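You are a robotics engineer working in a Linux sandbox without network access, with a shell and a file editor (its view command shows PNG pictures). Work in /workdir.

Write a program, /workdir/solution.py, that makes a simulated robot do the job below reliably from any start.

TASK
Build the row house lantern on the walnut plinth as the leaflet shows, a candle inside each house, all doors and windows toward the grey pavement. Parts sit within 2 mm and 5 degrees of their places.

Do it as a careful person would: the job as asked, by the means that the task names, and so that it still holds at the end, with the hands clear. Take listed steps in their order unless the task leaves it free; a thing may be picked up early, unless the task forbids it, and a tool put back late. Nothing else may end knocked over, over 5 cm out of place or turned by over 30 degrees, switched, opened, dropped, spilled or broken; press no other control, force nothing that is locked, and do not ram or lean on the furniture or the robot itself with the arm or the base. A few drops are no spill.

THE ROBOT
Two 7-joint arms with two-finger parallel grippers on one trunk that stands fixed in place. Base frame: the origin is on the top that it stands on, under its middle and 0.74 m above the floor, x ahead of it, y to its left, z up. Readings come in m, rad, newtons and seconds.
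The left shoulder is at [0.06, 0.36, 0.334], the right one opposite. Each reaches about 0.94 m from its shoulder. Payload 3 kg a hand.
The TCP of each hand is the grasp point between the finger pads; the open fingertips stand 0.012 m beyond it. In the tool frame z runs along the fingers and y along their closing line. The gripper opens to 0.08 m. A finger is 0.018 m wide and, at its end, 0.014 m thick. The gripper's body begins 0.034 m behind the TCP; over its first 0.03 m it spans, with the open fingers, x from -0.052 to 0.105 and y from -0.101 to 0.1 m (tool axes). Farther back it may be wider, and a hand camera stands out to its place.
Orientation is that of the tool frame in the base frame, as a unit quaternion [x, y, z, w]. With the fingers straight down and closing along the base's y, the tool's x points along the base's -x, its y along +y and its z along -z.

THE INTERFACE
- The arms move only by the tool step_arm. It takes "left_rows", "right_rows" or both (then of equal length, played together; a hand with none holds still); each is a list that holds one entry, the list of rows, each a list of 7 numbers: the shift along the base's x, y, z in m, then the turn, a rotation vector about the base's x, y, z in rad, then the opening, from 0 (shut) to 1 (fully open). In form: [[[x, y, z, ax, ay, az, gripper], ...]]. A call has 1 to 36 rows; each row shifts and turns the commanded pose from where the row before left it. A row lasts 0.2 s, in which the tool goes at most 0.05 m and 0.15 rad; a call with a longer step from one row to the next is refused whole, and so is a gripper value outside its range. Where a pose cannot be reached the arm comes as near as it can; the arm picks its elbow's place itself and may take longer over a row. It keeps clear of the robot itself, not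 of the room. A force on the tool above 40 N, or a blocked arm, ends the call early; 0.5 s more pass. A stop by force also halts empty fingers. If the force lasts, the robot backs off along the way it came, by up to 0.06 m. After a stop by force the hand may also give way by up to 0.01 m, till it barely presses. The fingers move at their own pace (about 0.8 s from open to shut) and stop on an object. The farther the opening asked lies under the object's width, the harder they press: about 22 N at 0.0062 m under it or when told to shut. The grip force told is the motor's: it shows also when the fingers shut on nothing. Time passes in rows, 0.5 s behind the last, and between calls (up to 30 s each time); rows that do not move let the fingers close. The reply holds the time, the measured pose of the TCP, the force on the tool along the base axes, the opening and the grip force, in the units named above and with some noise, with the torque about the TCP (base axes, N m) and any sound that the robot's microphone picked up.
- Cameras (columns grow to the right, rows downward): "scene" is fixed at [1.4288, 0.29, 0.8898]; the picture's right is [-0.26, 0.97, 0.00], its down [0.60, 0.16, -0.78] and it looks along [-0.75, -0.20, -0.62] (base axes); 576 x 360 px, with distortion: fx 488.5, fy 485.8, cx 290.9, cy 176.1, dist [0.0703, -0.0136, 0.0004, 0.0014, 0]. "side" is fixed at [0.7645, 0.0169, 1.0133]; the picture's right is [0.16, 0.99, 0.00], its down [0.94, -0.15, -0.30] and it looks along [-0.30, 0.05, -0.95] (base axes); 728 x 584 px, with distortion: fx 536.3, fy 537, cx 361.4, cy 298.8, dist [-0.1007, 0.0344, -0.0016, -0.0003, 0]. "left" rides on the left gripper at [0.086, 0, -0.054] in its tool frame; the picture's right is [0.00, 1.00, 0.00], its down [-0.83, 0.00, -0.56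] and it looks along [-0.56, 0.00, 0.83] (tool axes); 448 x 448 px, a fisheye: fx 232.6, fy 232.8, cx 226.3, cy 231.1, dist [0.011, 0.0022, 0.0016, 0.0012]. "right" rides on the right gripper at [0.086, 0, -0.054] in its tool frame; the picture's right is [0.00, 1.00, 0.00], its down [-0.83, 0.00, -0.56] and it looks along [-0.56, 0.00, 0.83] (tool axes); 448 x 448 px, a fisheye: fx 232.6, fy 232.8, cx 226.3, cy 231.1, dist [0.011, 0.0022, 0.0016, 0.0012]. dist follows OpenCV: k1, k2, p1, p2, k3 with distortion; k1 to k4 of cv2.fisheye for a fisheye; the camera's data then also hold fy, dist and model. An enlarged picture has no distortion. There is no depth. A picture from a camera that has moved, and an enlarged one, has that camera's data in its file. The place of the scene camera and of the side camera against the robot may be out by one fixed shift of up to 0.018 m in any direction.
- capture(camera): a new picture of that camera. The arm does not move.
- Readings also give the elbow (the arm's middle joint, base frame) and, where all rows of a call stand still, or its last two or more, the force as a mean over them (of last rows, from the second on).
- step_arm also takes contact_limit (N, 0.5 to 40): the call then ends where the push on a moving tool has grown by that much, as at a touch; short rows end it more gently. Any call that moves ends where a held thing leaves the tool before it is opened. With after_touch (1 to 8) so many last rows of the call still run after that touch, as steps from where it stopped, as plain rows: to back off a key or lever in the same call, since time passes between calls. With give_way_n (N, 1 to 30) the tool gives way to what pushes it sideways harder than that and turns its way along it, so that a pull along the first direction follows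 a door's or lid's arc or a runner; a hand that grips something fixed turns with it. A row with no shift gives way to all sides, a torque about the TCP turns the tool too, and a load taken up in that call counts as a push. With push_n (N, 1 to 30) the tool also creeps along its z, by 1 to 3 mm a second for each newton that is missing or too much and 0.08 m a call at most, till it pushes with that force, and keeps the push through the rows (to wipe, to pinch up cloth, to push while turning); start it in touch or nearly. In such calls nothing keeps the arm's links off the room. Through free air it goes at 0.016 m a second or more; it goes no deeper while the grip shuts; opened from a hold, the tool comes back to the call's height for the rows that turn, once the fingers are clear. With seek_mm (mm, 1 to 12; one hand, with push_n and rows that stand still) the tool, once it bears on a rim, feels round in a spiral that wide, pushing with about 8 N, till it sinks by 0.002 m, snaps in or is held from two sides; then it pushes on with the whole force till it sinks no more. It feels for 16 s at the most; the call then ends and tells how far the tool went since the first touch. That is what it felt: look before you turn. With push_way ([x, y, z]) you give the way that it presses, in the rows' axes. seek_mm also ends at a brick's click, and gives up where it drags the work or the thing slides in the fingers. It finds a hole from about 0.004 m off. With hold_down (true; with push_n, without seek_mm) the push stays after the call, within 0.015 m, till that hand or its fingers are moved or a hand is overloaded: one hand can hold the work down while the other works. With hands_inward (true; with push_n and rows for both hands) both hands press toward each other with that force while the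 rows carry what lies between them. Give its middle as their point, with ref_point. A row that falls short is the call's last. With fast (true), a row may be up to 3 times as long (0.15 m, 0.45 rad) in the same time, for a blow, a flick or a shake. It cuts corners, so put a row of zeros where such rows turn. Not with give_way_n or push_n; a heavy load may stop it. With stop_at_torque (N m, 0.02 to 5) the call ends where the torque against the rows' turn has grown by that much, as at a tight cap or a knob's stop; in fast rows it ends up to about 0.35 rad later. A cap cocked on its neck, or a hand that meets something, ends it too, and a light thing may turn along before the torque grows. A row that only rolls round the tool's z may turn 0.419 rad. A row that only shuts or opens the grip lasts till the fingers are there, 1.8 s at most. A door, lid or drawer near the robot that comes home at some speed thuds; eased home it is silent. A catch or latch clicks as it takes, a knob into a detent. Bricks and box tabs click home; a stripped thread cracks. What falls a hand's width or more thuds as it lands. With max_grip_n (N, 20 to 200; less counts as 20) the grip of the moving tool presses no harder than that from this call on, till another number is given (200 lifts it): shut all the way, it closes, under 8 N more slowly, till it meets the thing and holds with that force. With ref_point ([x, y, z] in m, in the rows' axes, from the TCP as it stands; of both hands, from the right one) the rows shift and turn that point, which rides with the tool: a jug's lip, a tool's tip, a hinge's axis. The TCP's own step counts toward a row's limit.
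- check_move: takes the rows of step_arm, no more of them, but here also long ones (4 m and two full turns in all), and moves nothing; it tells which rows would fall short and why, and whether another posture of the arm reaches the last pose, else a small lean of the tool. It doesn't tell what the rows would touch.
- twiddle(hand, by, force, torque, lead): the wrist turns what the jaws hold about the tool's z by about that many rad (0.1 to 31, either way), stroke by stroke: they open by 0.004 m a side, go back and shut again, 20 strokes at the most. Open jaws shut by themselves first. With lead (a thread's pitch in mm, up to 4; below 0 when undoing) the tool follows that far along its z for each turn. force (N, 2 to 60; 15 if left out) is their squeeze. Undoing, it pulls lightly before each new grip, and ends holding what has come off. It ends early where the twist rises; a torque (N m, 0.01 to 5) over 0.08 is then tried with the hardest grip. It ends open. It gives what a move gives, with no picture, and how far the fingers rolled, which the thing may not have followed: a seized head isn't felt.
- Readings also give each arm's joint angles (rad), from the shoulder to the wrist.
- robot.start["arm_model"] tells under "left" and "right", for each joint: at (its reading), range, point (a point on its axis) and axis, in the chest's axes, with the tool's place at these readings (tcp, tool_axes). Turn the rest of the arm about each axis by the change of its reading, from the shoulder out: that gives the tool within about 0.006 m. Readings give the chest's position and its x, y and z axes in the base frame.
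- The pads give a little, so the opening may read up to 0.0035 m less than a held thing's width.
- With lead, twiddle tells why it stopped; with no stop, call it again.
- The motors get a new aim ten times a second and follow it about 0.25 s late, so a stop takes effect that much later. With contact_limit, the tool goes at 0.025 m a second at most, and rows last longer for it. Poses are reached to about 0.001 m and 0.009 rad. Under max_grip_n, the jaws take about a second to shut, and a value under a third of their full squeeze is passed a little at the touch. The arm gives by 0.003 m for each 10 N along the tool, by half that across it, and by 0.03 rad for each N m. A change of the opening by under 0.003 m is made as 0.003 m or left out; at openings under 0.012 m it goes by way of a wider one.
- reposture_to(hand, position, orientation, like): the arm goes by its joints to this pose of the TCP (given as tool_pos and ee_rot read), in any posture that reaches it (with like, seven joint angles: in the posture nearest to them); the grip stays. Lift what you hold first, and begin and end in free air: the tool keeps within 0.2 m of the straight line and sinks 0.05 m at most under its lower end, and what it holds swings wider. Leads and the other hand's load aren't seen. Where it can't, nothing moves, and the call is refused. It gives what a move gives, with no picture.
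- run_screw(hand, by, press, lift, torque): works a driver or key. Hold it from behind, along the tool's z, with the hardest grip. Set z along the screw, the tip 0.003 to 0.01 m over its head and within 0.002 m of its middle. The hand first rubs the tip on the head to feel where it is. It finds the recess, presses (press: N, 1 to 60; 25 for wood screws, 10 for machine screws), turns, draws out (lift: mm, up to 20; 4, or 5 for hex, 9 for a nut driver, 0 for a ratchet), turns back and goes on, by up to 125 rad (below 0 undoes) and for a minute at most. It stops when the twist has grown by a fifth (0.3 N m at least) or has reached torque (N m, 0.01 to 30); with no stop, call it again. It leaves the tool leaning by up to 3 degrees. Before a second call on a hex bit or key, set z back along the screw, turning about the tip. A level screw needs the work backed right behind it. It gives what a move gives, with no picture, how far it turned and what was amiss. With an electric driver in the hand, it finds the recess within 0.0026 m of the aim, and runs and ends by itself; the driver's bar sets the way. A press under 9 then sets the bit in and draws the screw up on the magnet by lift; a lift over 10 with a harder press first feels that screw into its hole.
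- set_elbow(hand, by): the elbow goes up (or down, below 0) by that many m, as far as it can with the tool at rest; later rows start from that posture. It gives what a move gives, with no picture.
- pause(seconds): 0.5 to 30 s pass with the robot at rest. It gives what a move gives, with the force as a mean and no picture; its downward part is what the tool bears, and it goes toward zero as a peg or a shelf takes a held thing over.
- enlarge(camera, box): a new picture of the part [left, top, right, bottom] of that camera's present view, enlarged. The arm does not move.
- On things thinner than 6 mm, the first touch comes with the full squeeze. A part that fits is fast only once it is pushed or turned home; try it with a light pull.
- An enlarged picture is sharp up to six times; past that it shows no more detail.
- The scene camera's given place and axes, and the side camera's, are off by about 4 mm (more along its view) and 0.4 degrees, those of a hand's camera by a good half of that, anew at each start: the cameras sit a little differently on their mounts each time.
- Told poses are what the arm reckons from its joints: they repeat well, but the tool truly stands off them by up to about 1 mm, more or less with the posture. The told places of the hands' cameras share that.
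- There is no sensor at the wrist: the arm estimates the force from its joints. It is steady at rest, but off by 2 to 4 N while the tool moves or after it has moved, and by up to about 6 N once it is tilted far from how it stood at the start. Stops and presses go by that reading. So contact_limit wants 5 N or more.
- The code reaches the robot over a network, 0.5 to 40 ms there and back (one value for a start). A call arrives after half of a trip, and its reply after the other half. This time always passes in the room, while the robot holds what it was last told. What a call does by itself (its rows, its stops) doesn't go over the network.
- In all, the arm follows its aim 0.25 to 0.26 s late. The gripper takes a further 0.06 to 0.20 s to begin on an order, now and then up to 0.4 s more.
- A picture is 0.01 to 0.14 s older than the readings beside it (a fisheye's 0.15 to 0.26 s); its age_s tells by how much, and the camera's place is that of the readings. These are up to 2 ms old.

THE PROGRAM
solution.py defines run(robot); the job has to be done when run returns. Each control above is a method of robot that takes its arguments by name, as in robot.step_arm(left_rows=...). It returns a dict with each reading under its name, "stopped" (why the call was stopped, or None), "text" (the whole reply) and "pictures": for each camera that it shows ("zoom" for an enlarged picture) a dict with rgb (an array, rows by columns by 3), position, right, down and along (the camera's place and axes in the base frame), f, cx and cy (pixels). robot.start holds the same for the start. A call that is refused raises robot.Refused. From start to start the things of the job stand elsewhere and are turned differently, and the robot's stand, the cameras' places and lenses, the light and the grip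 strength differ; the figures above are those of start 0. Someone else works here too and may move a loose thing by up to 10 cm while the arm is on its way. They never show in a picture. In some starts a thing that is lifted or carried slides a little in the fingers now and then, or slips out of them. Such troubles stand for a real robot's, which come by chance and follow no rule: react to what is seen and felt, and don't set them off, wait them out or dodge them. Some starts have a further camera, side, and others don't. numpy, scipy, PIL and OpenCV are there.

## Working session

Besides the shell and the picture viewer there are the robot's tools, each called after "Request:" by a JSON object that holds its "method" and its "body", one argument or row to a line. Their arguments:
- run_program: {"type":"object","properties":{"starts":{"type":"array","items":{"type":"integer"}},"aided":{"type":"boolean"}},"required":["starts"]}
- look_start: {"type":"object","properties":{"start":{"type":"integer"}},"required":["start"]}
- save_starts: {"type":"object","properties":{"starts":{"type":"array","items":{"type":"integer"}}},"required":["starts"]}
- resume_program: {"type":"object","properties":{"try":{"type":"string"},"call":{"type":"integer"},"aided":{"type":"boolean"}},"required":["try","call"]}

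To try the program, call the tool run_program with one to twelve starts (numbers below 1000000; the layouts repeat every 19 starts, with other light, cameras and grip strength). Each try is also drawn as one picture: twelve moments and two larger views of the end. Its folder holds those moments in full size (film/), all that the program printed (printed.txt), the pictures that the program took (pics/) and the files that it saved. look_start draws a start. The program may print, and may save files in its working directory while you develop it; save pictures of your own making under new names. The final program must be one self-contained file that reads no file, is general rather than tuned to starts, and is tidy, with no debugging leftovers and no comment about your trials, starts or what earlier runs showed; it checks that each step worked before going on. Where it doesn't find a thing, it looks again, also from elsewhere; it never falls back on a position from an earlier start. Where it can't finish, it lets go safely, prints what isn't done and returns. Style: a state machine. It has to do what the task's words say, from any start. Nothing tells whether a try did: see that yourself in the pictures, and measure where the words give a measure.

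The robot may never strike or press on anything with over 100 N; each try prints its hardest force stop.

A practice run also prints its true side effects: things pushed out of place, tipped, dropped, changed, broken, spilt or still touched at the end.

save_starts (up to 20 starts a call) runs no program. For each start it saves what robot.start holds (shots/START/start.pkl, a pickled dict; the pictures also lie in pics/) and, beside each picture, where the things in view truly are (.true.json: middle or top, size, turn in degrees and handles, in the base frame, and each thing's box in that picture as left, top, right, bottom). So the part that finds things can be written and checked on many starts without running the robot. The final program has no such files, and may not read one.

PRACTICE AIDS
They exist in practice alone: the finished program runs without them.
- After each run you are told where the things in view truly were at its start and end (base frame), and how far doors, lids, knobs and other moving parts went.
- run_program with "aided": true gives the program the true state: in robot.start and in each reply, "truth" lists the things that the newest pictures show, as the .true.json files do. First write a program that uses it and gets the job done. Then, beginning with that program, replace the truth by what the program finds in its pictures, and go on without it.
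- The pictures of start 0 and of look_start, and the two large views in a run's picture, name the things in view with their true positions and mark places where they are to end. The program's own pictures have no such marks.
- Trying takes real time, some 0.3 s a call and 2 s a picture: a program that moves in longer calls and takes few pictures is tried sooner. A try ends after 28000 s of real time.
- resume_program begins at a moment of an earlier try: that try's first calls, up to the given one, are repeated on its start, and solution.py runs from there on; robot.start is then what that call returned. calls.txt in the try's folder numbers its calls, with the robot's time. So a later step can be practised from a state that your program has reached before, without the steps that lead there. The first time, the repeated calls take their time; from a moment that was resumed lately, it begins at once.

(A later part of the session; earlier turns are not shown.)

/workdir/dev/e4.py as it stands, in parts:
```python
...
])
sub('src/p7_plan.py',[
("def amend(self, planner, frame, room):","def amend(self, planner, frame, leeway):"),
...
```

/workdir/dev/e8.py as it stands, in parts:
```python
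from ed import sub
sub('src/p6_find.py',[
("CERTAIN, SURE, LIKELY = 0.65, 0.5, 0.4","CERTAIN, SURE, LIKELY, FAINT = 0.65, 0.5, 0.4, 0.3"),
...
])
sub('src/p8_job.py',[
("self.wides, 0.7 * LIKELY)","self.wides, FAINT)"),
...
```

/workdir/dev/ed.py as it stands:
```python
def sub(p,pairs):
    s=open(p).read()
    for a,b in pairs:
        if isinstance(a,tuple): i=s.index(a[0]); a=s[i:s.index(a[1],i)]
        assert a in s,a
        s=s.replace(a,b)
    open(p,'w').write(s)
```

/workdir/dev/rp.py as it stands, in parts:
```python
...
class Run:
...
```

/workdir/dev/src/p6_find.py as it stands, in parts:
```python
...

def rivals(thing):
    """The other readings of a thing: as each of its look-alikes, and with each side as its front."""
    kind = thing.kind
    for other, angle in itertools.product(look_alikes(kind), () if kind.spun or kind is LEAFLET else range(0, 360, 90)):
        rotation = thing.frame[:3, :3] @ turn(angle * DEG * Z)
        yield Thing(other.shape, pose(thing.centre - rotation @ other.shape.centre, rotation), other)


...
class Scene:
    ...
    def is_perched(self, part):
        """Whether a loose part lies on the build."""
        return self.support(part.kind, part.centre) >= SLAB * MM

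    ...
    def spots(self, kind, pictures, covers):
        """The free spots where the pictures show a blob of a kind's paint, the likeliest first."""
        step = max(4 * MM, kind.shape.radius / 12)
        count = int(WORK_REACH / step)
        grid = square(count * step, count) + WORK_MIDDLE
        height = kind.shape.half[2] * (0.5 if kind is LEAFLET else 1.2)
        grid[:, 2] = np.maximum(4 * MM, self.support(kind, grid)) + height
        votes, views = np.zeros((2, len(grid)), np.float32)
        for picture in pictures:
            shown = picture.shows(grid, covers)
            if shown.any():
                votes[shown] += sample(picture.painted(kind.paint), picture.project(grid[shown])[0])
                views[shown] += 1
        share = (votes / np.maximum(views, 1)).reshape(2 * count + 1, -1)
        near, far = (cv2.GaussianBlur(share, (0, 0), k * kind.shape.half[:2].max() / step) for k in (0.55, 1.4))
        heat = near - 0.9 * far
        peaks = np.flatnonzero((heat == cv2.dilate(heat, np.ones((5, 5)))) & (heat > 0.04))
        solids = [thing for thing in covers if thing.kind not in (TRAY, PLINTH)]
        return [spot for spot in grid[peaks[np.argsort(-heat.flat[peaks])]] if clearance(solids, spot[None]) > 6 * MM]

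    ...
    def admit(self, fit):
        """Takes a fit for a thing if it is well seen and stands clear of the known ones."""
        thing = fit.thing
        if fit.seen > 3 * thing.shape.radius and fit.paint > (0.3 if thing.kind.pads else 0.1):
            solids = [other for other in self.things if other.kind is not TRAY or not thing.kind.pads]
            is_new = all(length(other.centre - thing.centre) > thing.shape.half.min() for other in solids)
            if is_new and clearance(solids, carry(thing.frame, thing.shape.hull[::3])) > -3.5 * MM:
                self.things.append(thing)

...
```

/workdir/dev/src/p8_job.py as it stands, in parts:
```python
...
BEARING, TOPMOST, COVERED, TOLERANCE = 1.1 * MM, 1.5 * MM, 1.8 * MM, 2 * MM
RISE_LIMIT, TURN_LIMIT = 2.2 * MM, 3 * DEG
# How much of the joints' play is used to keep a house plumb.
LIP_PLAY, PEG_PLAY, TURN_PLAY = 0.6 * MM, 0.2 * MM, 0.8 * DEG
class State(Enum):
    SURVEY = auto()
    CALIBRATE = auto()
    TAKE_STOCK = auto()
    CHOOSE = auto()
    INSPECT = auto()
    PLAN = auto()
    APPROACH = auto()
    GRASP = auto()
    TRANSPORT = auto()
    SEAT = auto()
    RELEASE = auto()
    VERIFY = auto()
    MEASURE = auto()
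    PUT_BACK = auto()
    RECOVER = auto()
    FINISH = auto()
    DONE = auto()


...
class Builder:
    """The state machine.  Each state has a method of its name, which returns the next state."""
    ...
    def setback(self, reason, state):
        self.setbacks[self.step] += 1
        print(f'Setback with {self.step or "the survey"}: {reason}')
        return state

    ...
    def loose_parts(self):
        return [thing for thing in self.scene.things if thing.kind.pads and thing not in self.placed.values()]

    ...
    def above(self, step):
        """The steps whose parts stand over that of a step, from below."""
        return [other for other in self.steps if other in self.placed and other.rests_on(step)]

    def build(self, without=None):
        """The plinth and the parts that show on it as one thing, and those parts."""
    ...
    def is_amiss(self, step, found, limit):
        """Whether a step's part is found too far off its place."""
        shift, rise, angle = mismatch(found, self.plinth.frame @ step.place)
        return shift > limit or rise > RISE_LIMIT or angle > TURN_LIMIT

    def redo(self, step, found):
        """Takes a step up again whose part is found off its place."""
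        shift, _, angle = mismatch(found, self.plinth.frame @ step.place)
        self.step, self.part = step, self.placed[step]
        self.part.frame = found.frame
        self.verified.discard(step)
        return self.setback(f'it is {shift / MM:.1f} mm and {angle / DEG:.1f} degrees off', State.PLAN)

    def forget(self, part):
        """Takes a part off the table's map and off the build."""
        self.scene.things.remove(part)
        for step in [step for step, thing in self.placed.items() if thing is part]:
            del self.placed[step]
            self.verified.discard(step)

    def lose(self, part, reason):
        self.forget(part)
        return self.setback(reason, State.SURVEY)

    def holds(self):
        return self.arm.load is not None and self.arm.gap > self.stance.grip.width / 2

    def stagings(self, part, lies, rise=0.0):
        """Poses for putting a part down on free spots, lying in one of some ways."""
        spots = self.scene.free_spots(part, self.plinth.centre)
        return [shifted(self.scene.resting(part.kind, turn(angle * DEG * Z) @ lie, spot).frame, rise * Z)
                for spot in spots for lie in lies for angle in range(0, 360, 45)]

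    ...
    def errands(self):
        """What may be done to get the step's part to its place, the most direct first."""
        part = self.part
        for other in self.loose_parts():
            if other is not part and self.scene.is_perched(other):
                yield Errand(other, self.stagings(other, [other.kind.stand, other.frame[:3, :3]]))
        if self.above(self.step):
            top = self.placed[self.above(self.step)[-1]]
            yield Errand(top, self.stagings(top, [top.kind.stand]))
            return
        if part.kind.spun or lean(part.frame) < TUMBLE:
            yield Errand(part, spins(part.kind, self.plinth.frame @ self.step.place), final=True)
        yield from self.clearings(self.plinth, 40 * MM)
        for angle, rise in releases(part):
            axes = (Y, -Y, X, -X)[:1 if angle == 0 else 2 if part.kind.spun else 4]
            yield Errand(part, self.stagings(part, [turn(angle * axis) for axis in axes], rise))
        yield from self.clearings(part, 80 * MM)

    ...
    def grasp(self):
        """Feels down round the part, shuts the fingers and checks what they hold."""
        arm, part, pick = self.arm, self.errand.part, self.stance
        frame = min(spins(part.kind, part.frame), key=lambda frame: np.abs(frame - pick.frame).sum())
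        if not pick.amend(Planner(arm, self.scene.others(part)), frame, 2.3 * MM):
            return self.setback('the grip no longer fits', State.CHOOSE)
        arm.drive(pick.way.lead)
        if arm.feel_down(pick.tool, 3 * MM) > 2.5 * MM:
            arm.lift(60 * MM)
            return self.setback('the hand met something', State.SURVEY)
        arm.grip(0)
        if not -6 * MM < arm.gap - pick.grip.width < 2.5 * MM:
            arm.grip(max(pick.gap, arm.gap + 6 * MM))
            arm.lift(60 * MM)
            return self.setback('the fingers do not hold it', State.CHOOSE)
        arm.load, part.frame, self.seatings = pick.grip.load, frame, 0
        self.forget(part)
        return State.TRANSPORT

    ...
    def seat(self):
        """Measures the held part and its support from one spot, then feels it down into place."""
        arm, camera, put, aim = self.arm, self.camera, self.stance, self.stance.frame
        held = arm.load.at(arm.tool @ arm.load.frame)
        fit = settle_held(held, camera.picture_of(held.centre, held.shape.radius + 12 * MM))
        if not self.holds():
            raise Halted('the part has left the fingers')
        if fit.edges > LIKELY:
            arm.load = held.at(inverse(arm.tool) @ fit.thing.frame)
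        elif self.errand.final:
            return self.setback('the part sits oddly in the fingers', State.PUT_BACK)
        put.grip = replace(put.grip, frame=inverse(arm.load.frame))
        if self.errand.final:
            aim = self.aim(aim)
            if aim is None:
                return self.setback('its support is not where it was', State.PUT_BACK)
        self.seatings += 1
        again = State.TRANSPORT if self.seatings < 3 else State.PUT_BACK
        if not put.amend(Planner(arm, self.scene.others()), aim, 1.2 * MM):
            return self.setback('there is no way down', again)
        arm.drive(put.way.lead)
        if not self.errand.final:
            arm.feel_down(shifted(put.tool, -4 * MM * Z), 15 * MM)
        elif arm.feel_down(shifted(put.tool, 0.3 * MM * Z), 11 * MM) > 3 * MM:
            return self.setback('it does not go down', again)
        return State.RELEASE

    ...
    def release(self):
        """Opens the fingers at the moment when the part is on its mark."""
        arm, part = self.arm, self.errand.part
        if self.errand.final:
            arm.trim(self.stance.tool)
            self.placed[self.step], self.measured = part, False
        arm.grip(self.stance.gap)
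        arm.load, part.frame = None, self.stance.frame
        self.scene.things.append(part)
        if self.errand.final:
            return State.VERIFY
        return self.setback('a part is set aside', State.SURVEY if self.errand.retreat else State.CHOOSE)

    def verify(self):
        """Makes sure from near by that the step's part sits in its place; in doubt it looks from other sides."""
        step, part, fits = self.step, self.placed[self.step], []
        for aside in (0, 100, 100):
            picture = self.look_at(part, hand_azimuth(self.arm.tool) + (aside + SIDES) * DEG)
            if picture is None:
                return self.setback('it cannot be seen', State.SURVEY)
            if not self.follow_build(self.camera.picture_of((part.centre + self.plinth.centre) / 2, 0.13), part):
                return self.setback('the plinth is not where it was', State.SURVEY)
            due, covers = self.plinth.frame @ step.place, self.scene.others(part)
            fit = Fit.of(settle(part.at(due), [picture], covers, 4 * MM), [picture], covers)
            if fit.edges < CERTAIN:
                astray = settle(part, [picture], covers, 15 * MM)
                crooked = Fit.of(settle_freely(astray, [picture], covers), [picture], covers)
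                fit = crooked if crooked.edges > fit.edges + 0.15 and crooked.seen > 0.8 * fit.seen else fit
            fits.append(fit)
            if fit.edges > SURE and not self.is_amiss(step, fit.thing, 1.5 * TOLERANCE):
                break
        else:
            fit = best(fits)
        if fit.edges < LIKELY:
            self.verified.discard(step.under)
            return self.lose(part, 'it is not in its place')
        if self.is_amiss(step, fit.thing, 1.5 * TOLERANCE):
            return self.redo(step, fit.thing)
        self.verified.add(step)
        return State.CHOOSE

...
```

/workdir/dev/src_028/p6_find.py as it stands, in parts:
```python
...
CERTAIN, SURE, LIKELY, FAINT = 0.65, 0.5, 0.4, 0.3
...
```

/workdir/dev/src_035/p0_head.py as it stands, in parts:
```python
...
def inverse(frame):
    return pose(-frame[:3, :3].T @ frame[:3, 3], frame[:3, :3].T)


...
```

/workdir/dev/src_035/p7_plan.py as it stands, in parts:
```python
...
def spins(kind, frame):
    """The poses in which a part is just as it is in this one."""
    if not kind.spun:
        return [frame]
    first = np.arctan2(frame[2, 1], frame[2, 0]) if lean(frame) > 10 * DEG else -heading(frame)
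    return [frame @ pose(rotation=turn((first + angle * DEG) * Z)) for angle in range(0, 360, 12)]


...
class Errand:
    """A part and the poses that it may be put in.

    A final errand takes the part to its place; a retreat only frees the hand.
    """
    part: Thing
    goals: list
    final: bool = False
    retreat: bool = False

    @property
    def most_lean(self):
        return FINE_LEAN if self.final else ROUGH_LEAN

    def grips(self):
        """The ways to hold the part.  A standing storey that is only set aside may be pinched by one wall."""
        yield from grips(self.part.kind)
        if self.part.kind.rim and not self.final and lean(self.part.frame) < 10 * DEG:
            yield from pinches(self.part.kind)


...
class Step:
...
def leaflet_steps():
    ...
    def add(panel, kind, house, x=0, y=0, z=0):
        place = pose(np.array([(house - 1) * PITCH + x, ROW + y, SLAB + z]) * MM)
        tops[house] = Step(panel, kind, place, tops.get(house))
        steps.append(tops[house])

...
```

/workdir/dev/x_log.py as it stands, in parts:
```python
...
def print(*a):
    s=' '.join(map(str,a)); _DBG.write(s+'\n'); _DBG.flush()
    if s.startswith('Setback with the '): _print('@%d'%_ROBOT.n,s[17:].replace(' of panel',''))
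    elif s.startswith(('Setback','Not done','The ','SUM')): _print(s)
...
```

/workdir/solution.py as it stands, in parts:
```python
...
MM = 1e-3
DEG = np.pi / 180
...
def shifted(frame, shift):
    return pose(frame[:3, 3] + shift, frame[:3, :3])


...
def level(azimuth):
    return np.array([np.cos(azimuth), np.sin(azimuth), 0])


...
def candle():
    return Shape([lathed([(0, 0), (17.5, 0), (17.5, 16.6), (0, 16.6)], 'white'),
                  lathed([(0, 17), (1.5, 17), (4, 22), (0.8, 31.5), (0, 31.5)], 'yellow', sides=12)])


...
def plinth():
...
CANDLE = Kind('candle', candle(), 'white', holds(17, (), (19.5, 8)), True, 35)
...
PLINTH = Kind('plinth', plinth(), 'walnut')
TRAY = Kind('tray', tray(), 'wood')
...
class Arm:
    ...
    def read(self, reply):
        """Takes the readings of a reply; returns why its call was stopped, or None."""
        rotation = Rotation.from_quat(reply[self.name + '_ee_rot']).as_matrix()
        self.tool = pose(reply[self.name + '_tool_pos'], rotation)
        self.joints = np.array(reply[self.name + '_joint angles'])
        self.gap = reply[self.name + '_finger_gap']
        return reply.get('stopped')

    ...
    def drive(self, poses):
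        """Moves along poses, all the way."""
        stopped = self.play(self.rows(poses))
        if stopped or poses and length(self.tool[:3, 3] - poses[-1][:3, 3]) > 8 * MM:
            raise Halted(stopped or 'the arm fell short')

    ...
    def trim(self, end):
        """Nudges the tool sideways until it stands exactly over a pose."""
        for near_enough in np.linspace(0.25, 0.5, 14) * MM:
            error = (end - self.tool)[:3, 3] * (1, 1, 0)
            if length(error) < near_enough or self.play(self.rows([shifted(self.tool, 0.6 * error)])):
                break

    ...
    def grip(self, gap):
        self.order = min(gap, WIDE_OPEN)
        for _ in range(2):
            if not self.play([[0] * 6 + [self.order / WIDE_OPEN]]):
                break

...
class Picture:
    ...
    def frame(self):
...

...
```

View /workdir/runs/037_start200/film.png

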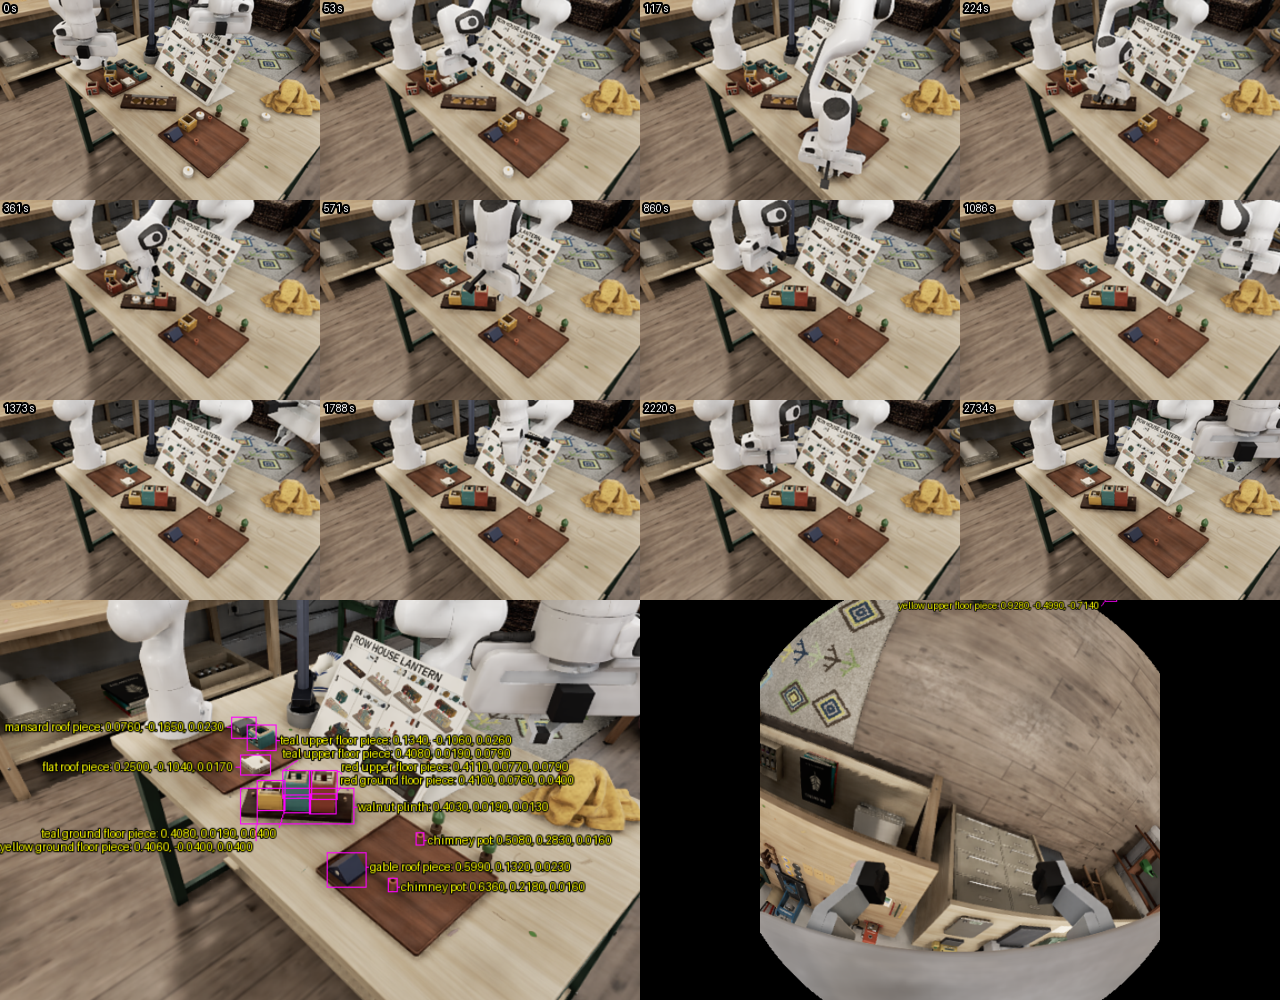

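```bash
cd /workdir/dev; cat > /tmp/e3.py <<'EOF'
from ed import sub
sub('src/p6_find.py',[('''        solids = [thing for thing in covers if thing.kind not in (TRAY, PLINTH)]
''','''        solids = [thing for thing in covers if thing.kind is not PLINTH and not nests(kind, thing.kind)]
'''),
('''            solids = [other for other in self.things if other.kind is not TRAY or not thing.kind.pads]
''','''            solids = [other for other in self.things if not nests(thing.kind, other.kind)]
'''),
('''def rivals(thing):''','''def nests(kind, other):
    """Whether one thing may share a spot with another: a part lies in a tray, and a storey stands round a candle."""
    return bool(other is TRAY and kind.pads or other is CANDLE and kind.rim)


def rivals(thing):'''),
('''        """Whether a loose part lies on the build."""''','''        """Whether a part lies on the build."""''')])
sub('src/p7_plan.py',[('''    A final errand takes the part to its place; a retreat only frees the hand.
''','''    A final errand takes the part to its place; one with a nudge only shifts it there by that much.
    A retreat only frees the hand.
'''),
('''    retreat: bool = False
''','''    retreat: bool = False
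    nudge: np.ndarray = None
''')])
sub('src/p8_job.py',[('''    TRANSPORT = auto()
''','''    NUDGE = auto()
    TRANSPORT = auto()
'''),
('''        """Takes a step up again whose part is found off its place."""
''','''        """Takes a step up again whose part is found off its place.  One that is off its joint counts as loose."""
'''),
('''        return self.setback(f'it is {shift / MM:.1f} mm and {angle / DEG:.1f} degrees off', State.PLAN)
''','''        if self.is_amiss(step, found, ASTRAY) and not self.above(step):
            del self.placed[step]
        return self.setback(f'it is {shift / MM:.1f} mm and {angle / DEG:.1f} degrees off',
                            State.PLAN if step in self.placed else State.INSPECT)
'''),
('''RISE_LIMIT, TURN_LIMIT = 2.2 * MM, 3 * DEG
''','''# Beyond this shift, rise or turn a part is not on its joint.
ASTRAY, RISE_LIMIT, TURN_LIMIT = 3 * MM, 2.2 * MM, 3 * DEG
'''),
('''        part = self.part
        for other in self.loose_parts():
            if other is not part and self.scene.is_perched(other):
                yield Errand(other, self.stagings(other, [other.kind.stand, other.frame[:3, :3]]))
''','''        part, goal = self.part, self.plinth.frame @ self.step.place
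        for other in filter(self.scene.is_perched, self.loose_parts()):
            for lie in (other.kind.stand, other.frame[:3, :3]):
                yield Errand(other, self.stagings(other, [lie]))
'''),
('''            yield Errand(part, spins(part.kind, self.plinth.frame @ self.step.place), final=True)
''','''            nudge = (goal - part.frame)[:3, 3] * (1, 1, 0) if self.step in self.placed else None
            yield Errand(part, spins(part.kind, goal), final=True, nudge=nudge)
'''),
('''        arm.grip(0)
        if not -6''','''        if self.errand.nudge is not None:
            arm.trim(pick.tool)
        arm.grip(0)
        if not -6'''),
('''        self.forget(part)
        return State.TRANSPORT

''','''        self.forget(part)
        return State.TRANSPORT if self.errand.nudge is None else State.NUDGE

    def nudge(self):
        """Eases a part that sits on its joint across to its mark."""
        self.stance.frame = shifted(self.stance.frame, self.errand.nudge)
        self.arm.drive([shifted(self.arm.tool, self.errand.nudge / 2)])
        return State.RELEASE

'''),
('''        arm, part = self.arm, self.errand.part
        if self.errand.final:
            arm.trim''','''        arm, part = self.arm, self.errand.part
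        onward = State.SURVEY if self.errand.retreat else State.MEASURE if self.scene.is_perched(part) else State.CHOOSE
        if self.errand.final:
            arm.trim'''),
('''        if self.errand.final:
            return State.VERIFY
        return self.setback('a part is set aside', State.SURVEY if self.errand.retreat else State.CHOOSE)
''','''        return State.VERIFY if self.errand.final else self.setback('a part is set aside', onward)
'''),
('''            if fit.edges > SURE and not self.is_amiss(step, fit.thing, 1.5 * TOLERANCE):''','''            if fit.edges > SURE and not self.is_amiss(step, fit.thing, ASTRAY):'''),
('''        if self.is_amiss(step, fit.thing, 1.5 * TOLERANCE):''','''        if self.is_amiss(step, fit.thing, ASTRAY):''')])
EOF
PYTHONPATH=. python3 /tmp/e3.py
cat > x_fault5.py <<'EOF'
# practice only: seats the parts off their marks and asks for a nudge of each
_RNG=np.random.default_rng(5); _aim=Builder.aim; _amiss=Builder.is_amiss
def _bad_aim(b,planned):
    f=_aim(b,planned)
    return None if f is None else shifted(f,level(_RNG.uniform(0,6.28))*(2 if b.step.kind is CANDLE else .3 if b.step.kind.spun else .9)*MM)
Builder.aim=_bad_aim
_NUDGED=set()
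def _is_amiss(b,step,found,limit):
    if _STATE=='measure' and limit<ASTRAY and step not in _NUDGED and not b.above(step) and _amiss(b,step,found,.6*MM): _NUDGED.add(step); return True
    return _amiss(b,step,found,limit)
Builder.is_amiss=_is_amiss
EOF
python3 build.py src/p*.py x_fault5.py x_log.py; python3 -c "import ast;ast.parse(open('/workdir/solution.py').read())"
```

```text
(no output)
```

Request:
{"method": "run_program", "body": {
  "starts": [234,211]
}}

```text
start 234: the program ran to its end; ended at 1979 s after 1651 calls; force stops 0; side effects: none; picture: runs/038_start234/film.png
truly, at the start (base frame, m): walnut plinth middle [0.417, 0.037, 0.013], turned 118.0 degrees; battery candle middle [0.518, 0.201, 0.021], turned 54.0 degrees; red ground floor piece middle [0.178, -0.28, 0.029], turned -129.0 degrees; red upper floor piece middle [0.296, -0.153, 0.026], turned 43.0 degrees; gable roof piece middle [0.649, 0.111, 0.023], turned 56.0 degrees; battery candle middle [0.647, 0.204, 0.021], turned -51.0 degrees; teal ground floor piece middle [0.12, -0.209, 0.029], turned 41.0 degrees; teal upper floor piece middle [0.185, -0.037, 0.026], turned 41.0 degrees; teal upper floor piece middle [0.125, -0.094, 0.026], turned 46.0 degrees; flat roof piece middle [0.24, -0.095, 0.017], turned 42.0 degrees; chimney pot middle [0.662, 0.252, 0.016], turned -19.0 degrees; battery candle middle [0.699, 0.143, 0.021], turned -173.0 degrees; yellow ground floor piece middle [0.18, -0.152, 0.029], turned 43.0 degrees; yellow upper floor piece middle [0.584, 0.156, 0.026], turned 57.0 degrees; mansard roof piece middle [0.065, -0.151, 0.023], turned 43.0 degrees; chimney pot middle [0.564, 0.234, 0.016], turned 152.0 degrees
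truly, at the end (base frame, m): walnut plinth middle [0.418, 0.037, 0.013], turned 117.0 degrees; battery candle middle [0.441, -0.016, 0.032], turned 19.0 degrees; red ground floor piece middle [0.441, -0.016, 0.04], turned 118.0 degrees; red upper floor piece middle [0.44, -0.016, 0.079], turned 118.0 degrees; gable roof piece middle [0.441, -0.016, 0.112], turned 118.0 degrees; battery candle middle [0.414, 0.035, 0.032], turned -87.0 degrees; teal ground floor piece middle [0.414, 0.035, 0.04], turned 118.0 degrees; teal upper floor piece middle [0.414, 0.035, 0.079], turned 118.0 degrees; teal upper floor piece middle [0.414, 0.035, 0.115], turned 118.0 degrees; flat roof piece middle [0.413, 0.035, 0.142], turned 117.0 degrees; chimney pot middle [0.399, 0.041, 0.155], turned -32.0 degrees; battery candle middle [0.387, 0.087, 0.032], turned 151.0 degrees; yellow ground floor piece middle [0.387, 0.087, 0.04], turned 117.0 degrees; yellow upper floor piece middle [0.387, 0.087, 0.079], turned 117.0 degrees; mansard roof piece middle [0.387, 0.086, 0.112], turned 117.0 degrees; chimney pot middle [0.38, 0.074, 0.132], turned 152.0 degrees
@81 candle 2: it does not go down
@91 candle 2: it does not go down
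@188 candle 2: it is 1.1 mm and 0.0 degrees off
@229 candle 2: it is 0.7 mm and 0.0 degrees off
@267 candle 2: it is 0.8 mm and 0.0 degrees off
@461 red ground floor 3: it is 1.0 mm and 0.1 degrees off
@500 yellow ground floor 3: it is 0.7 mm and 0.1 degrees off
@654 red upper floor 4: it is 1.0 mm and 0.3 degrees off
@707 teal upper floor 4: it is 0.8 mm and 0.0 degrees off
@749 yellow upper floor 4: it is 1.1 mm and 0.1 degrees off
@789 yellow upper floor 4: it is 1.7 mm and 0.4 degrees off
@896 teal upper floor 5: it is 1.3 mm and 0.4 degrees off
@985 mansard roof 6: the hand met something
@1036 gable roof 6: it is 1.5 mm and 0.2 degrees off
@1143 mansard roof 6: it is 0.7 mm and 0.6 degrees off
@1192 flat roof 6: it is 1.3 mm and 0.3 degrees off
@1343 chimney pot 7: it is 0.8 mm and 0.0 degrees off
@1397 tree 8: the part has slipped out
@1529 tree 8: it is 1.3 mm and 0.0 degrees off
@1570 tree 8: it is 1.1 mm and 0.0 degrees off
The lantern is built.
SUM calls 1651 t 1979 real 2306 maxcpu 29 rss 296 worst 0.7 0.2 teal upper floor

start 211: the program ran to its end; ended at 1900 s after 1552 calls; force stops 0; side effects: none; picture: runs/038_start211/film.png
truly, at the start (base frame, m): walnut plinth middle [0.444, 0.038, 0.013], turned -11.0 degrees; battery candle middle [0.507, 0.247, 0.021], turned 47.0 degrees; red ground floor piece middle [0.274, -0.308, 0.024], turned -21.0 degrees; red upper floor piece middle [0.306, -0.161, 0.026], turned 44.0 degrees; gable roof piece middle [0.626, 0.14, 0.023], turned 49.0 degrees; battery candle middle [0.521, 0.406, 0.016], turned -77.0 degrees; teal ground floor piece middle [0.132, -0.221, 0.029], turned 42.0 degrees; teal upper floor piece middle [0.193, -0.047, 0.026], turned 42.0 degrees; teal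 upper floor piece middle [0.134, -0.106, 0.026], turned 47.0 degrees; flat roof piece middle [0.25, -0.104, 0.017], turned 44.0 degrees; chimney pot middle [0.562, 0.273, 0.016], turned 162.0 degrees; battery candle middle [0.606, 0.367, 0.021], turned -158.0 degrees; yellow ground floor piece middle [0.211, -0.245, 0.029], turned -136.0 degrees; yellow upper floor piece middle [0.566, 0.193, 0.026], turned 50.0 degrees; mansard roof piece middle [0.076, -0.165, 0.023], turned 45.0 degrees; chimney pot middle [0.659, 0.281, 0.016], turned 49.0 degrees
truly, at the end (base frame, m): walnut plinth middle [0.444, 0.035, 0.013], turned -11.0 degrees; battery candle middle [0.388, 0.051, 0.032], turned 11.0 degrees; red ground floor piece middle [0.387, 0.051, 0.04], turned -11.0 degrees; red upper floor piece middle [0.387, 0.05, 0.079], turned -11.0 degrees; gable roof piece middle [0.386, 0.051, 0.112], turned -11.0 degrees; battery candle middle [0.502, 0.029, 0.032], turned -114.0 degrees; teal ground floor piece middle [0.445, 0.041, 0.04], turned -11.0 degrees; teal upper floor piece middle [0.445, 0.041, 0.079], turned -11.0 degrees; teal upper floor piece middle [0.444, 0.041, 0.115], turned -11.0 degrees; flat roof piece middle [0.445, 0.04, 0.142], turned -11.0 degrees; chimney pot middle [0.497, 0.043, 0.132], turned 150.0 degrees; battery candle middle [0.445, 0.04, 0.032], turned -170.0 degrees; yellow ground floor piece middle [0.502, 0.029, 0.04], turned -11.0 degrees; yellow upper floor piece middle [0.503, 0.029, 0.079], turned -11.0 degrees; mansard roof piece middle [0.503, 0.029, 0.112], turned -11.0 degrees; chimney pot middle [0.459, 0.048, 0.155], turned 14.0 degrees
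@186 candle 2: it is 1.2 mm and 0.0 degrees off
@361 yellow ground floor 3: it is 1.0 mm and 0.2 degrees off
@489 yellow upper floor 4: the fingers do not hold it
@497 yellow upper floor 4: the part has gone
@547 red upper floor 4: it is 0.9 mm and 0.4 degrees off
@642 teal upper floor 4: it is 1.2 mm and 0.2 degrees off
@696 teal upper floor 4: it is 2.1 mm and 0.1 degrees off
@805 teal upper floor 5: it is 0.6 mm and 0.5 degrees off
@968 mansard roof 6: it is 1.0 mm and 0.2 degrees off
@1020 flat roof 6: it is 1.5 mm and 0.3 degrees off
@1058 gable roof 6: it is 1.0 mm and 0.0 degrees off
@1188 chimney pot 7: it is 1.4 mm and 0.0 degrees off
@1244 tree 8: there is no way to carry it
@1254 tree 8: a part is set aside
@1382 tree 8: it is 1.1 mm and 0.0 degrees off
@1428 chimney pot 7: it is 0.6 mm and 0.0 degrees off
@1473 tree 8: it is 1.2 mm and 0.0 degrees off
The lantern is built.
SUM calls 1552 t 1900 real 2279 maxcpu 44 rss 307 worst 1.0 0.3 mansard roof
```

```bash
cd /workdir; for r in 038_start211; do grep -E "degrees off|^    [0-9]+\(|trim|feel|refit|plan>|grasp>NUDGE|stopped" runs/$r/debug.txt | awk '/degrees off/{p=9} p>0{print; p--} ' | cut -c1-200 | sed -n 1,75p; done
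```

```text
Setback with the candle of panel 2: it is 1.2 mm and 0.0 degrees off
plan>APPROACH n188 t198 real264 cpu0 left final=True az-12 tilt0 gap47 at [0.   0.   0.02]
    refit@192 candle e0.96 p0.83 s153 moved [ 0.5 -0.4  0.1] 
    feel 0.4 force [0.9, 0.3, 0.8]
    trim [0.3 0.1 0.3]
grasp>NUDGE n202 t213 real277 cpu0 gap 32.7
    trim [ 0.4  0.1 -0. ]
    0(-0.2 0.3 z0.3 y0.0 e78) 1(-0.4 0.0 z0.3 y0.0 e78) 2(0.1 -0.1 z0.4 y0.0 e77)
plan>APPROACH n242 t260 real327 cpu0 left final=True az-22 tilt0 gap64 at [0.    0.    0.036]
Setback with the yellow ground floor of panel 3: it is 1.0 mm and 0.2 degrees off
plan>APPROACH n363 t395 real491 cpu0 left final=True az-11 tilt-0 gap64 at [0.    0.    0.036]
    refit@367 yellow ground floor e0.87 p0.77 s880 moved [ 1.  -0.2  1. ] 
    feel 0.4 force [0.2, -0.5, 0.5]
    trim [-0.1 -0.1  0.4]
grasp>NUDGE n372 t407 real501 cpu0 gap 51.6
    trim [-0.2 -0.3  0.2]
    3(-0.4 0.2 z0.1 y0.2 e68) 4(-0.0 0.2 z0.1 y0.2 e73) 5(-0.2 -0.3 z0.2 y-0.2 e71)
plan>APPROACH n409 t451 real550 cpu0 left final=True az44 tilt0 gap64 at [0.   0.   0.03]
Setback with the red upper floor of panel 4: it is 0.9 mm and 0.4 degrees off
plan>APPROACH n549 t623 real785 cpu0 left final=True az-11 tilt0 gap64 at [0.   0.   0.03]
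    refit@553 red upper floor e0.84 p0.55 s804 moved [ 0.6 -0.8  0.3] 
    feel -0.1 force [0.2, -0.4, -0.4]
    trim [-0.5 -0.6 -0.5]
grasp>NUDGE n572 t645 real801 cpu0 gap 52.0
    trim [-0.3 -0.3 -0.1]
plan>APPROACH n599 t670 real837 cpu0 left final=True az47 tilt0 gap64 at [-0.011  0.     0.03 ]
    refit@603 yellow upper floor e0.83 p0.73 s866 moved [0.2 1.4 0.4] 
Setback with the teal upper floor of panel 4: it is 1.2 mm and 0.2 degrees off
plan>APPROACH n646 t740 real915 cpu6 left final=True az-11 tilt-0 gap64 at [0.   0.   0.03]
    refit@650 teal upper floor e0.83 p0.65 s801 moved [ 1.2 -0.6 -0.3] 
    feel 0.6 force [0.5, -1.0, 0.4]
    trim [ 0.  -0.3  0.3]
grasp>NUDGE n661 t756 real930 cpu0 gap 51.4
    trim [-0.5  0.1  0.5]
    3(-0.2 -0.0 z-0.4 y0.1 e62) 4(-0.6 0.6 z-0.7 y0.3 e70) 5(0.1 0.1 z-0.6 y-0.2 e67) 6(-0.8 -0.6 z0.3 y0.2 e69) 7(2.1 0.1 z0.3 y0.1 e54) 8(0.2 0.4 z0.3 y0.1 e71)
Setback with the teal upper floor of panel 4: it is 2.1 mm and 0.1 degrees off
plan>APPROACH n698 t791 real983 cpu0 left final=True az-11 tilt0 gap64 at [0.   0.   0.03]
    refit@702 teal upper floor e0.83 p0.60 s795 moved [-1.7  0.3  0.1] 
    feel -0.2 force [0.9, -0.6, 0.9]
    trim [ 0.4 -0.  -0.2]
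grasp>NUDGE n715 t810 real996 cpu0 gap 52.0
    trim [-0.2  0.2  0.4]
    3(-0.4 -0.2 z0.2 y0.3 e64) 4(-0.8 0.2 z-0.1 y0.1 e70) 5(0.1 -0.4 z0.1 y-0.3 e64) 6(-0.7 -0.6 z0.5 y0.2 e70) 7(-0.9 0.3 z0.5 y0.1 e67) 8(0.2 0.3 z0.5 y0.1 e67)
plan>APPROACH n758 t882 real1090 cpu16 left final=True az-133 tilt60 gap64 at [-0.027  0.     0.019]
Setback with the teal upper floor of panel 5: it is 0.6 mm and 0.5 degrees off
plan>APPROACH n807 t947 real1167 cpu0 left final=True az169 tilt-0 gap64 at [0.   0.   0.03]
    refit@811 teal upper floor e0.80 p0.70 s892 moved [-1.2  0.4 -0.8] 
    feel -0.0 force [0.1, -0.4, 0.1]
    trim [0.2 0.  0.2]
grasp>NUDGE n817 t962 real1178 cpu0 gap 52.0
    trim [-0.1 -0.2  0.4]
    3(-0.1 0.1 z-0.4 y0.1 e62) 5(0.2 0.0 z-0.6 y-0.2 e62) 6(-0.5 -0.7 z0.4 y0.3 e66) 7(-0.0 0.2 z0.7 y0.2 e55) 8(0.3 0.4 z0.4 y0.1 e66) 9(-0.2 0.1 z0.6 y-0.5 e72)
plan>APPROACH n853 t1018 real1237 cpu2 left final=True az49 tilt-0 gap64 at [0.    0.    0.024]
Setback with the mansard roof of panel 6: it is 1.0 mm and 0.2 degrees off
plan>APPROACH n970 t1157 real1412 cpu0 left final=True az-11 tilt-0 gap64 at [0.   0.   0.02]
    refit@974 mansard roof e0.88 p0.95 s317 moved [ 1.1 -0.2 -0.5] 
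    feel -0.3 force [-0.2, -0.7, 1.3]
    trim [ 0.2 -0.2 -0.3]
grasp>NUDGE n982 t1173 real1423 cpu0 gap 52.0
    trim [ 0.2 -0.5 -0.4]
    6(0.0 -0.5 z1.0 y-0.3 e64) 8(0.6 0.0 z1.0 y-0.1 e63) 9(-0.9 0.4 z0.9 y-0.2 e68) 10(0.4 -0.3 z0.6 y0.1 e77) 11(0.9 -0.2 z0.8 y-0.1 e74) 12(-1.1 1.0 z1.0 y-0.3 e72)
Setback with the flat roof of panel 6: it is 1.5 mm and 0.3 degrees off
plan>APPROACH n1022 t1211 real1487 cpu0 left final=True az-11 tilt-0 gap64 at [0.    0.    0.016]
    refit@1026 flat roof e0.83 p0.83 s435 moved [ 1.4 -0.4  0.2] 
    feel 0.0 force [0.7, 1.2, 1.1]
    trim [-0.1 -0.1  0. ]
grasp>NUDGE n1033 t1227 real1498 cpu0 gap 51.4
    trim [-0.1 -0.   0.1]
    6(-0.0 -0.6 z1.0 y-0.2 e64) 8(0.7 0.0 z0.8 y-0.1 e63) 9(-0.3 0.2 z0.7 y-0.1 e68) 10(0.9 -0.4 z0.7 y-0.0 e76) 11(1.0 -0.2 z0.6 y-0.1 e74) 12(0.1 0.3 z1.0 y-0.1 e72)
Setback with the gable roof of panel 6: it is 1.0 mm and 0.0 degrees off
plan>APPROACH n1060 t1256 real1535 cpu0 left final=True az-11 tilt-0 gap64 at [0.    0.    0.018]
    refit@1064 gable roof e0.90 p0.44 s203 moved [ 0.7 -0.8 -0.5] 
    feel 0.5 force [1.1, 0.1, -0.3]
    trim [-0.3 -0.2  0.2]
grasp>NUDGE n1077 t1276 real1549 cpu0 gap 52.2
```

```bash
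cd /workdir/dev; cat > t_nudge.py <<'EOF'
from rp import *
for name in sys.argv[1:]:
    r=Run(name); S=r.snaps
    for i,s in enumerate(S):
        if s['state']!='nudge': continue
        def plinth(x): return [f for _,p,f in x['things'] if p][0]
        def rel(x):
            st=leaflet_steps()[s['step']]; f=x['things'][x['placed'][s['step']]][2]; return (inverse(plinth(x)@st.place)@f)[:2,3]*1e3
        before=[x for x in S[:i] if x['state']=='plan'][-1]; j=next(k for k in range(i,len(S)) if S[k]['state']=='measure'); after=S[j+1]
        n=s['n']; g=r.log[n-1][2]; t0=[c for _,_,c,_ in r.log[:n-1] if isinstance(c,dict) and 'left_tool_pos' in c][-1]
        rel_n=[x for x in S[i:] if x['state']=='verify'][0]['n']; last=r.log[rel_n-2][2]; R=plinth(before)[:3,:3]
        d=lambda a,b,k:((np.array(a[k])-b[k])@R)[:2]
        print(name[-3:],n,leaflet_steps()[s['step']].kind.name.ljust(20),'before',rel(before).round(1),'after',rel(after).round(1),'tool moved',(d(last,g,'left_tool_pos')*1e3).round(1),'in grip',(d(g,t0,'left_tool_pos')*1e3).round(1),'F',d(g,t0,'left_contact_force').round(1),'plinth',(((plinth(after)-plinth(before))[:3,3]@R)[:2]*1e3).round(1),'calls',rel_n-n)
EOF
OMP_NUM_THREADS=1 python3 t_nudge.py 038_start234 038_start211
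```

```text
234 204 candle               before [0.2 1.1] after [ 0.2 -0.7] tool moved [-0.1 -1.1] in grip [0.1 0.3] F [-0.4  0.8] plinth [0.3 0.6] calls 3
234 240 candle               before [ 0.6 -0.3] after [-0.3 -0. ] tool moved [-0.9  0.4] in grip [0. 0.] F [ 0.5 -0.1] plinth [ 0.2 -0.1] calls 5
234 281 candle               before [-0.1 -0.8] after [0.1 0. ] tool moved [0.2 0.6] in grip [0.  0.1] F [-0.2 -0.6] plinth [-0.1 -0.1] calls 15
234 472 red ground floor     before [1.  0.2] after [-0.1  0.2] tool moved [-1.2  0.1] in grip [ 0.1 -0.3] F [-0.9 -1.7] plinth [-0.7  0. ] calls 6
234 513 yellow ground floor  before [-0.6 -0.5] after [-0.5  0. ] tool moved [ 0.  -0.1] in grip [0.3 0.1] F [-1.8 -0.7] plinth [0.1 0.3] calls 9
234 672 red upper floor      before [ 0.4 -0.9] after [0.1 0.3] tool moved [-0.2  1. ] in grip [0. 0.] F [-0.1  0. ] plinth [-0.2 -0. ] calls 13
234 719 teal upper floor     before [-0.1 -0.8] after [ 0.4 -0.2] tool moved [0.7 0.7] in grip [-0.   0.1] F [-0.  -0.3] plinth [-0.   0.1] calls 8
234 760 yellow upper floor   before [-0.6  1. ] after [-1.7 -0.3] tool moved [ 0.7 -1. ] in grip [-0.2  0.1] F [-0.4  0.8] plinth [-0.1 -0. ] calls 7
234 802 yellow upper floor   before [-1.7 -0.3] after [ 1.  -0.4] tool moved [1.3 0.1] in grip [ 0.  -0.1] F [-0.9 -0.4] plinth [ 0.2 -0. ] calls 10
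234 907 teal upper floor     before [ 0.8 -1. ] after [0.  0.3] tool moved [-0.9  1.1] in grip [0. 0.] F [0.  0.1] plinth [-0.  -0.1] calls 3
234 1055 gable roof           before [1.4 0.5] after [ 0.4 -0.7] tool moved [-1.2 -0.7] in grip [0. 0.] F [0. 0.] plinth [ 0.2 -0.2] calls 3
234 1168 mansard roof         before [ 0.2 -0.6] after [-0.6  0.2] tool moved [-0.9  0.2] in grip [-0.1 -0. ] F [-0.1  0. ] plinth [-0.3  0.1] calls 3
234 1210 flat roof            before [-1.3 -0.4] after [-0.1  0.1] tool moved [1.6 0.5] in grip [-0.   0.1] F [-1.3 -0.3] plinth [ 0.3 -0. ] calls 6
234 1355 chimney pot          before [0.8 0.1] after [-0.   0.2] tool moved [-1.1  0. ] in grip [0. 0.] F [0. 0.] plinth [-0.1  0.1] calls 3
234 1541 tree                 before [1.3 0.3] after [0.2 0.1] tool moved [-1.5 -0.2] in grip [-0.  -0.1] F [ 0.  -0.1] plinth [ 0.  -0.2] calls 7
234 1591 tree                 before [-0.9  0.6] after [-0.1  0.5] tool moved [ 0.9 -0.1] in grip [0. 0.] F [ 0.6 -0.4] plinth [-0.   0.1] calls 3
211 202 candle               before [-0.9  0.7] after [ 0.1 -0.1] tool moved [ 1.1 -0.5] in grip [-0.1 -0.2] F [-0.2 -0.2] plinth [0.1 0.3] calls 10
211 372 yellow ground floor  before [-0.8  0.6] after [-0.2 -0.3] tool moved [ 0.7 -0.5] in grip [ 0.  -0.2] F [1.5 1.7] plinth [0.1 0.5] calls 7
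211 572 red upper floor      before [-0.8  0.6] after [-0.5 -0.7] tool moved [ 0.  -0.6] in grip [0.9 0.4] F [-0.4  1.2] plinth [-0.3  0.3] calls 15
211 661 teal upper floor     before [0.9 0.9] after [2.1 0.1] tool moved [-1.4 -0.6] in grip [0. 0.] F [-0.1 -0.5] plinth [ 0.1 -0.4] calls 14
211 715 teal upper floor     before [2.1 0.1] after [-0.9  0.3] tool moved [-2.3  0.2] in grip [-0.5 -0.2] F [0.3 1.7] plinth [-1.   0.4] calls 10
211 817 teal upper floor     before [-0.4  0.5] after [-0.2  0.1] tool moved [ 0.2 -0.8] in grip [0. 0.] F [0.3 0.2] plinth [0.  0.1] calls 4
211 982 mansard roof         before [0.2 1. ] after [ 0.9 -0.2] tool moved [ 0.3 -1.3] in grip [-0.5 -0.1] F [ 0.2 -0.8] plinth [0.1 0.1] calls 16
211 1033 flat roof            before [-1.1  1. ] after [0.1 0.3] tool moved [ 1.1 -0.9] in grip [ 0.  -0.1] F [ 0.  -0.1] plinth [-0.1 -0. ] calls 3
211 1077 gable roof           before [ 0.9 -0.4] after [-0.6 -0. ] tool moved [-1.1  0.8] in grip [0.5 0.1] F [ 0.2 -2.2] plinth [-0. -0.] calls 3
211 1204 chimney pot          before [1.4 0.4] after [0.4 0.3] tool moved [-1.1 -0.2] in grip [-0.2 -0. ] F [-0.1 -0.7] plinth [-0. -0.] calls 3
211 1397 tree                 before [ 1.1 -0.2] after [0.3 0.2] tool moved [-1.1  0.3] in grip [-0.7 -0.2] F [-1.3 -0.3] plinth [0.1 0.2] calls 9
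211 1445 chimney pot          before [0.5 0.3] after [0.4 0.4] tool moved [-0.1 -0. ] in grip [0.1 0. ] F [-0.5 -0.2] plinth [0.1 0. ] calls 6
211 1490 tree                 before [-1.1  0.4] after [-0.3  0.6] tool moved [1.  0.1] in grip [ 0.  -0.7] F [ 1.3 -0.4] plinth [-0.1 -0.1] calls 4
```

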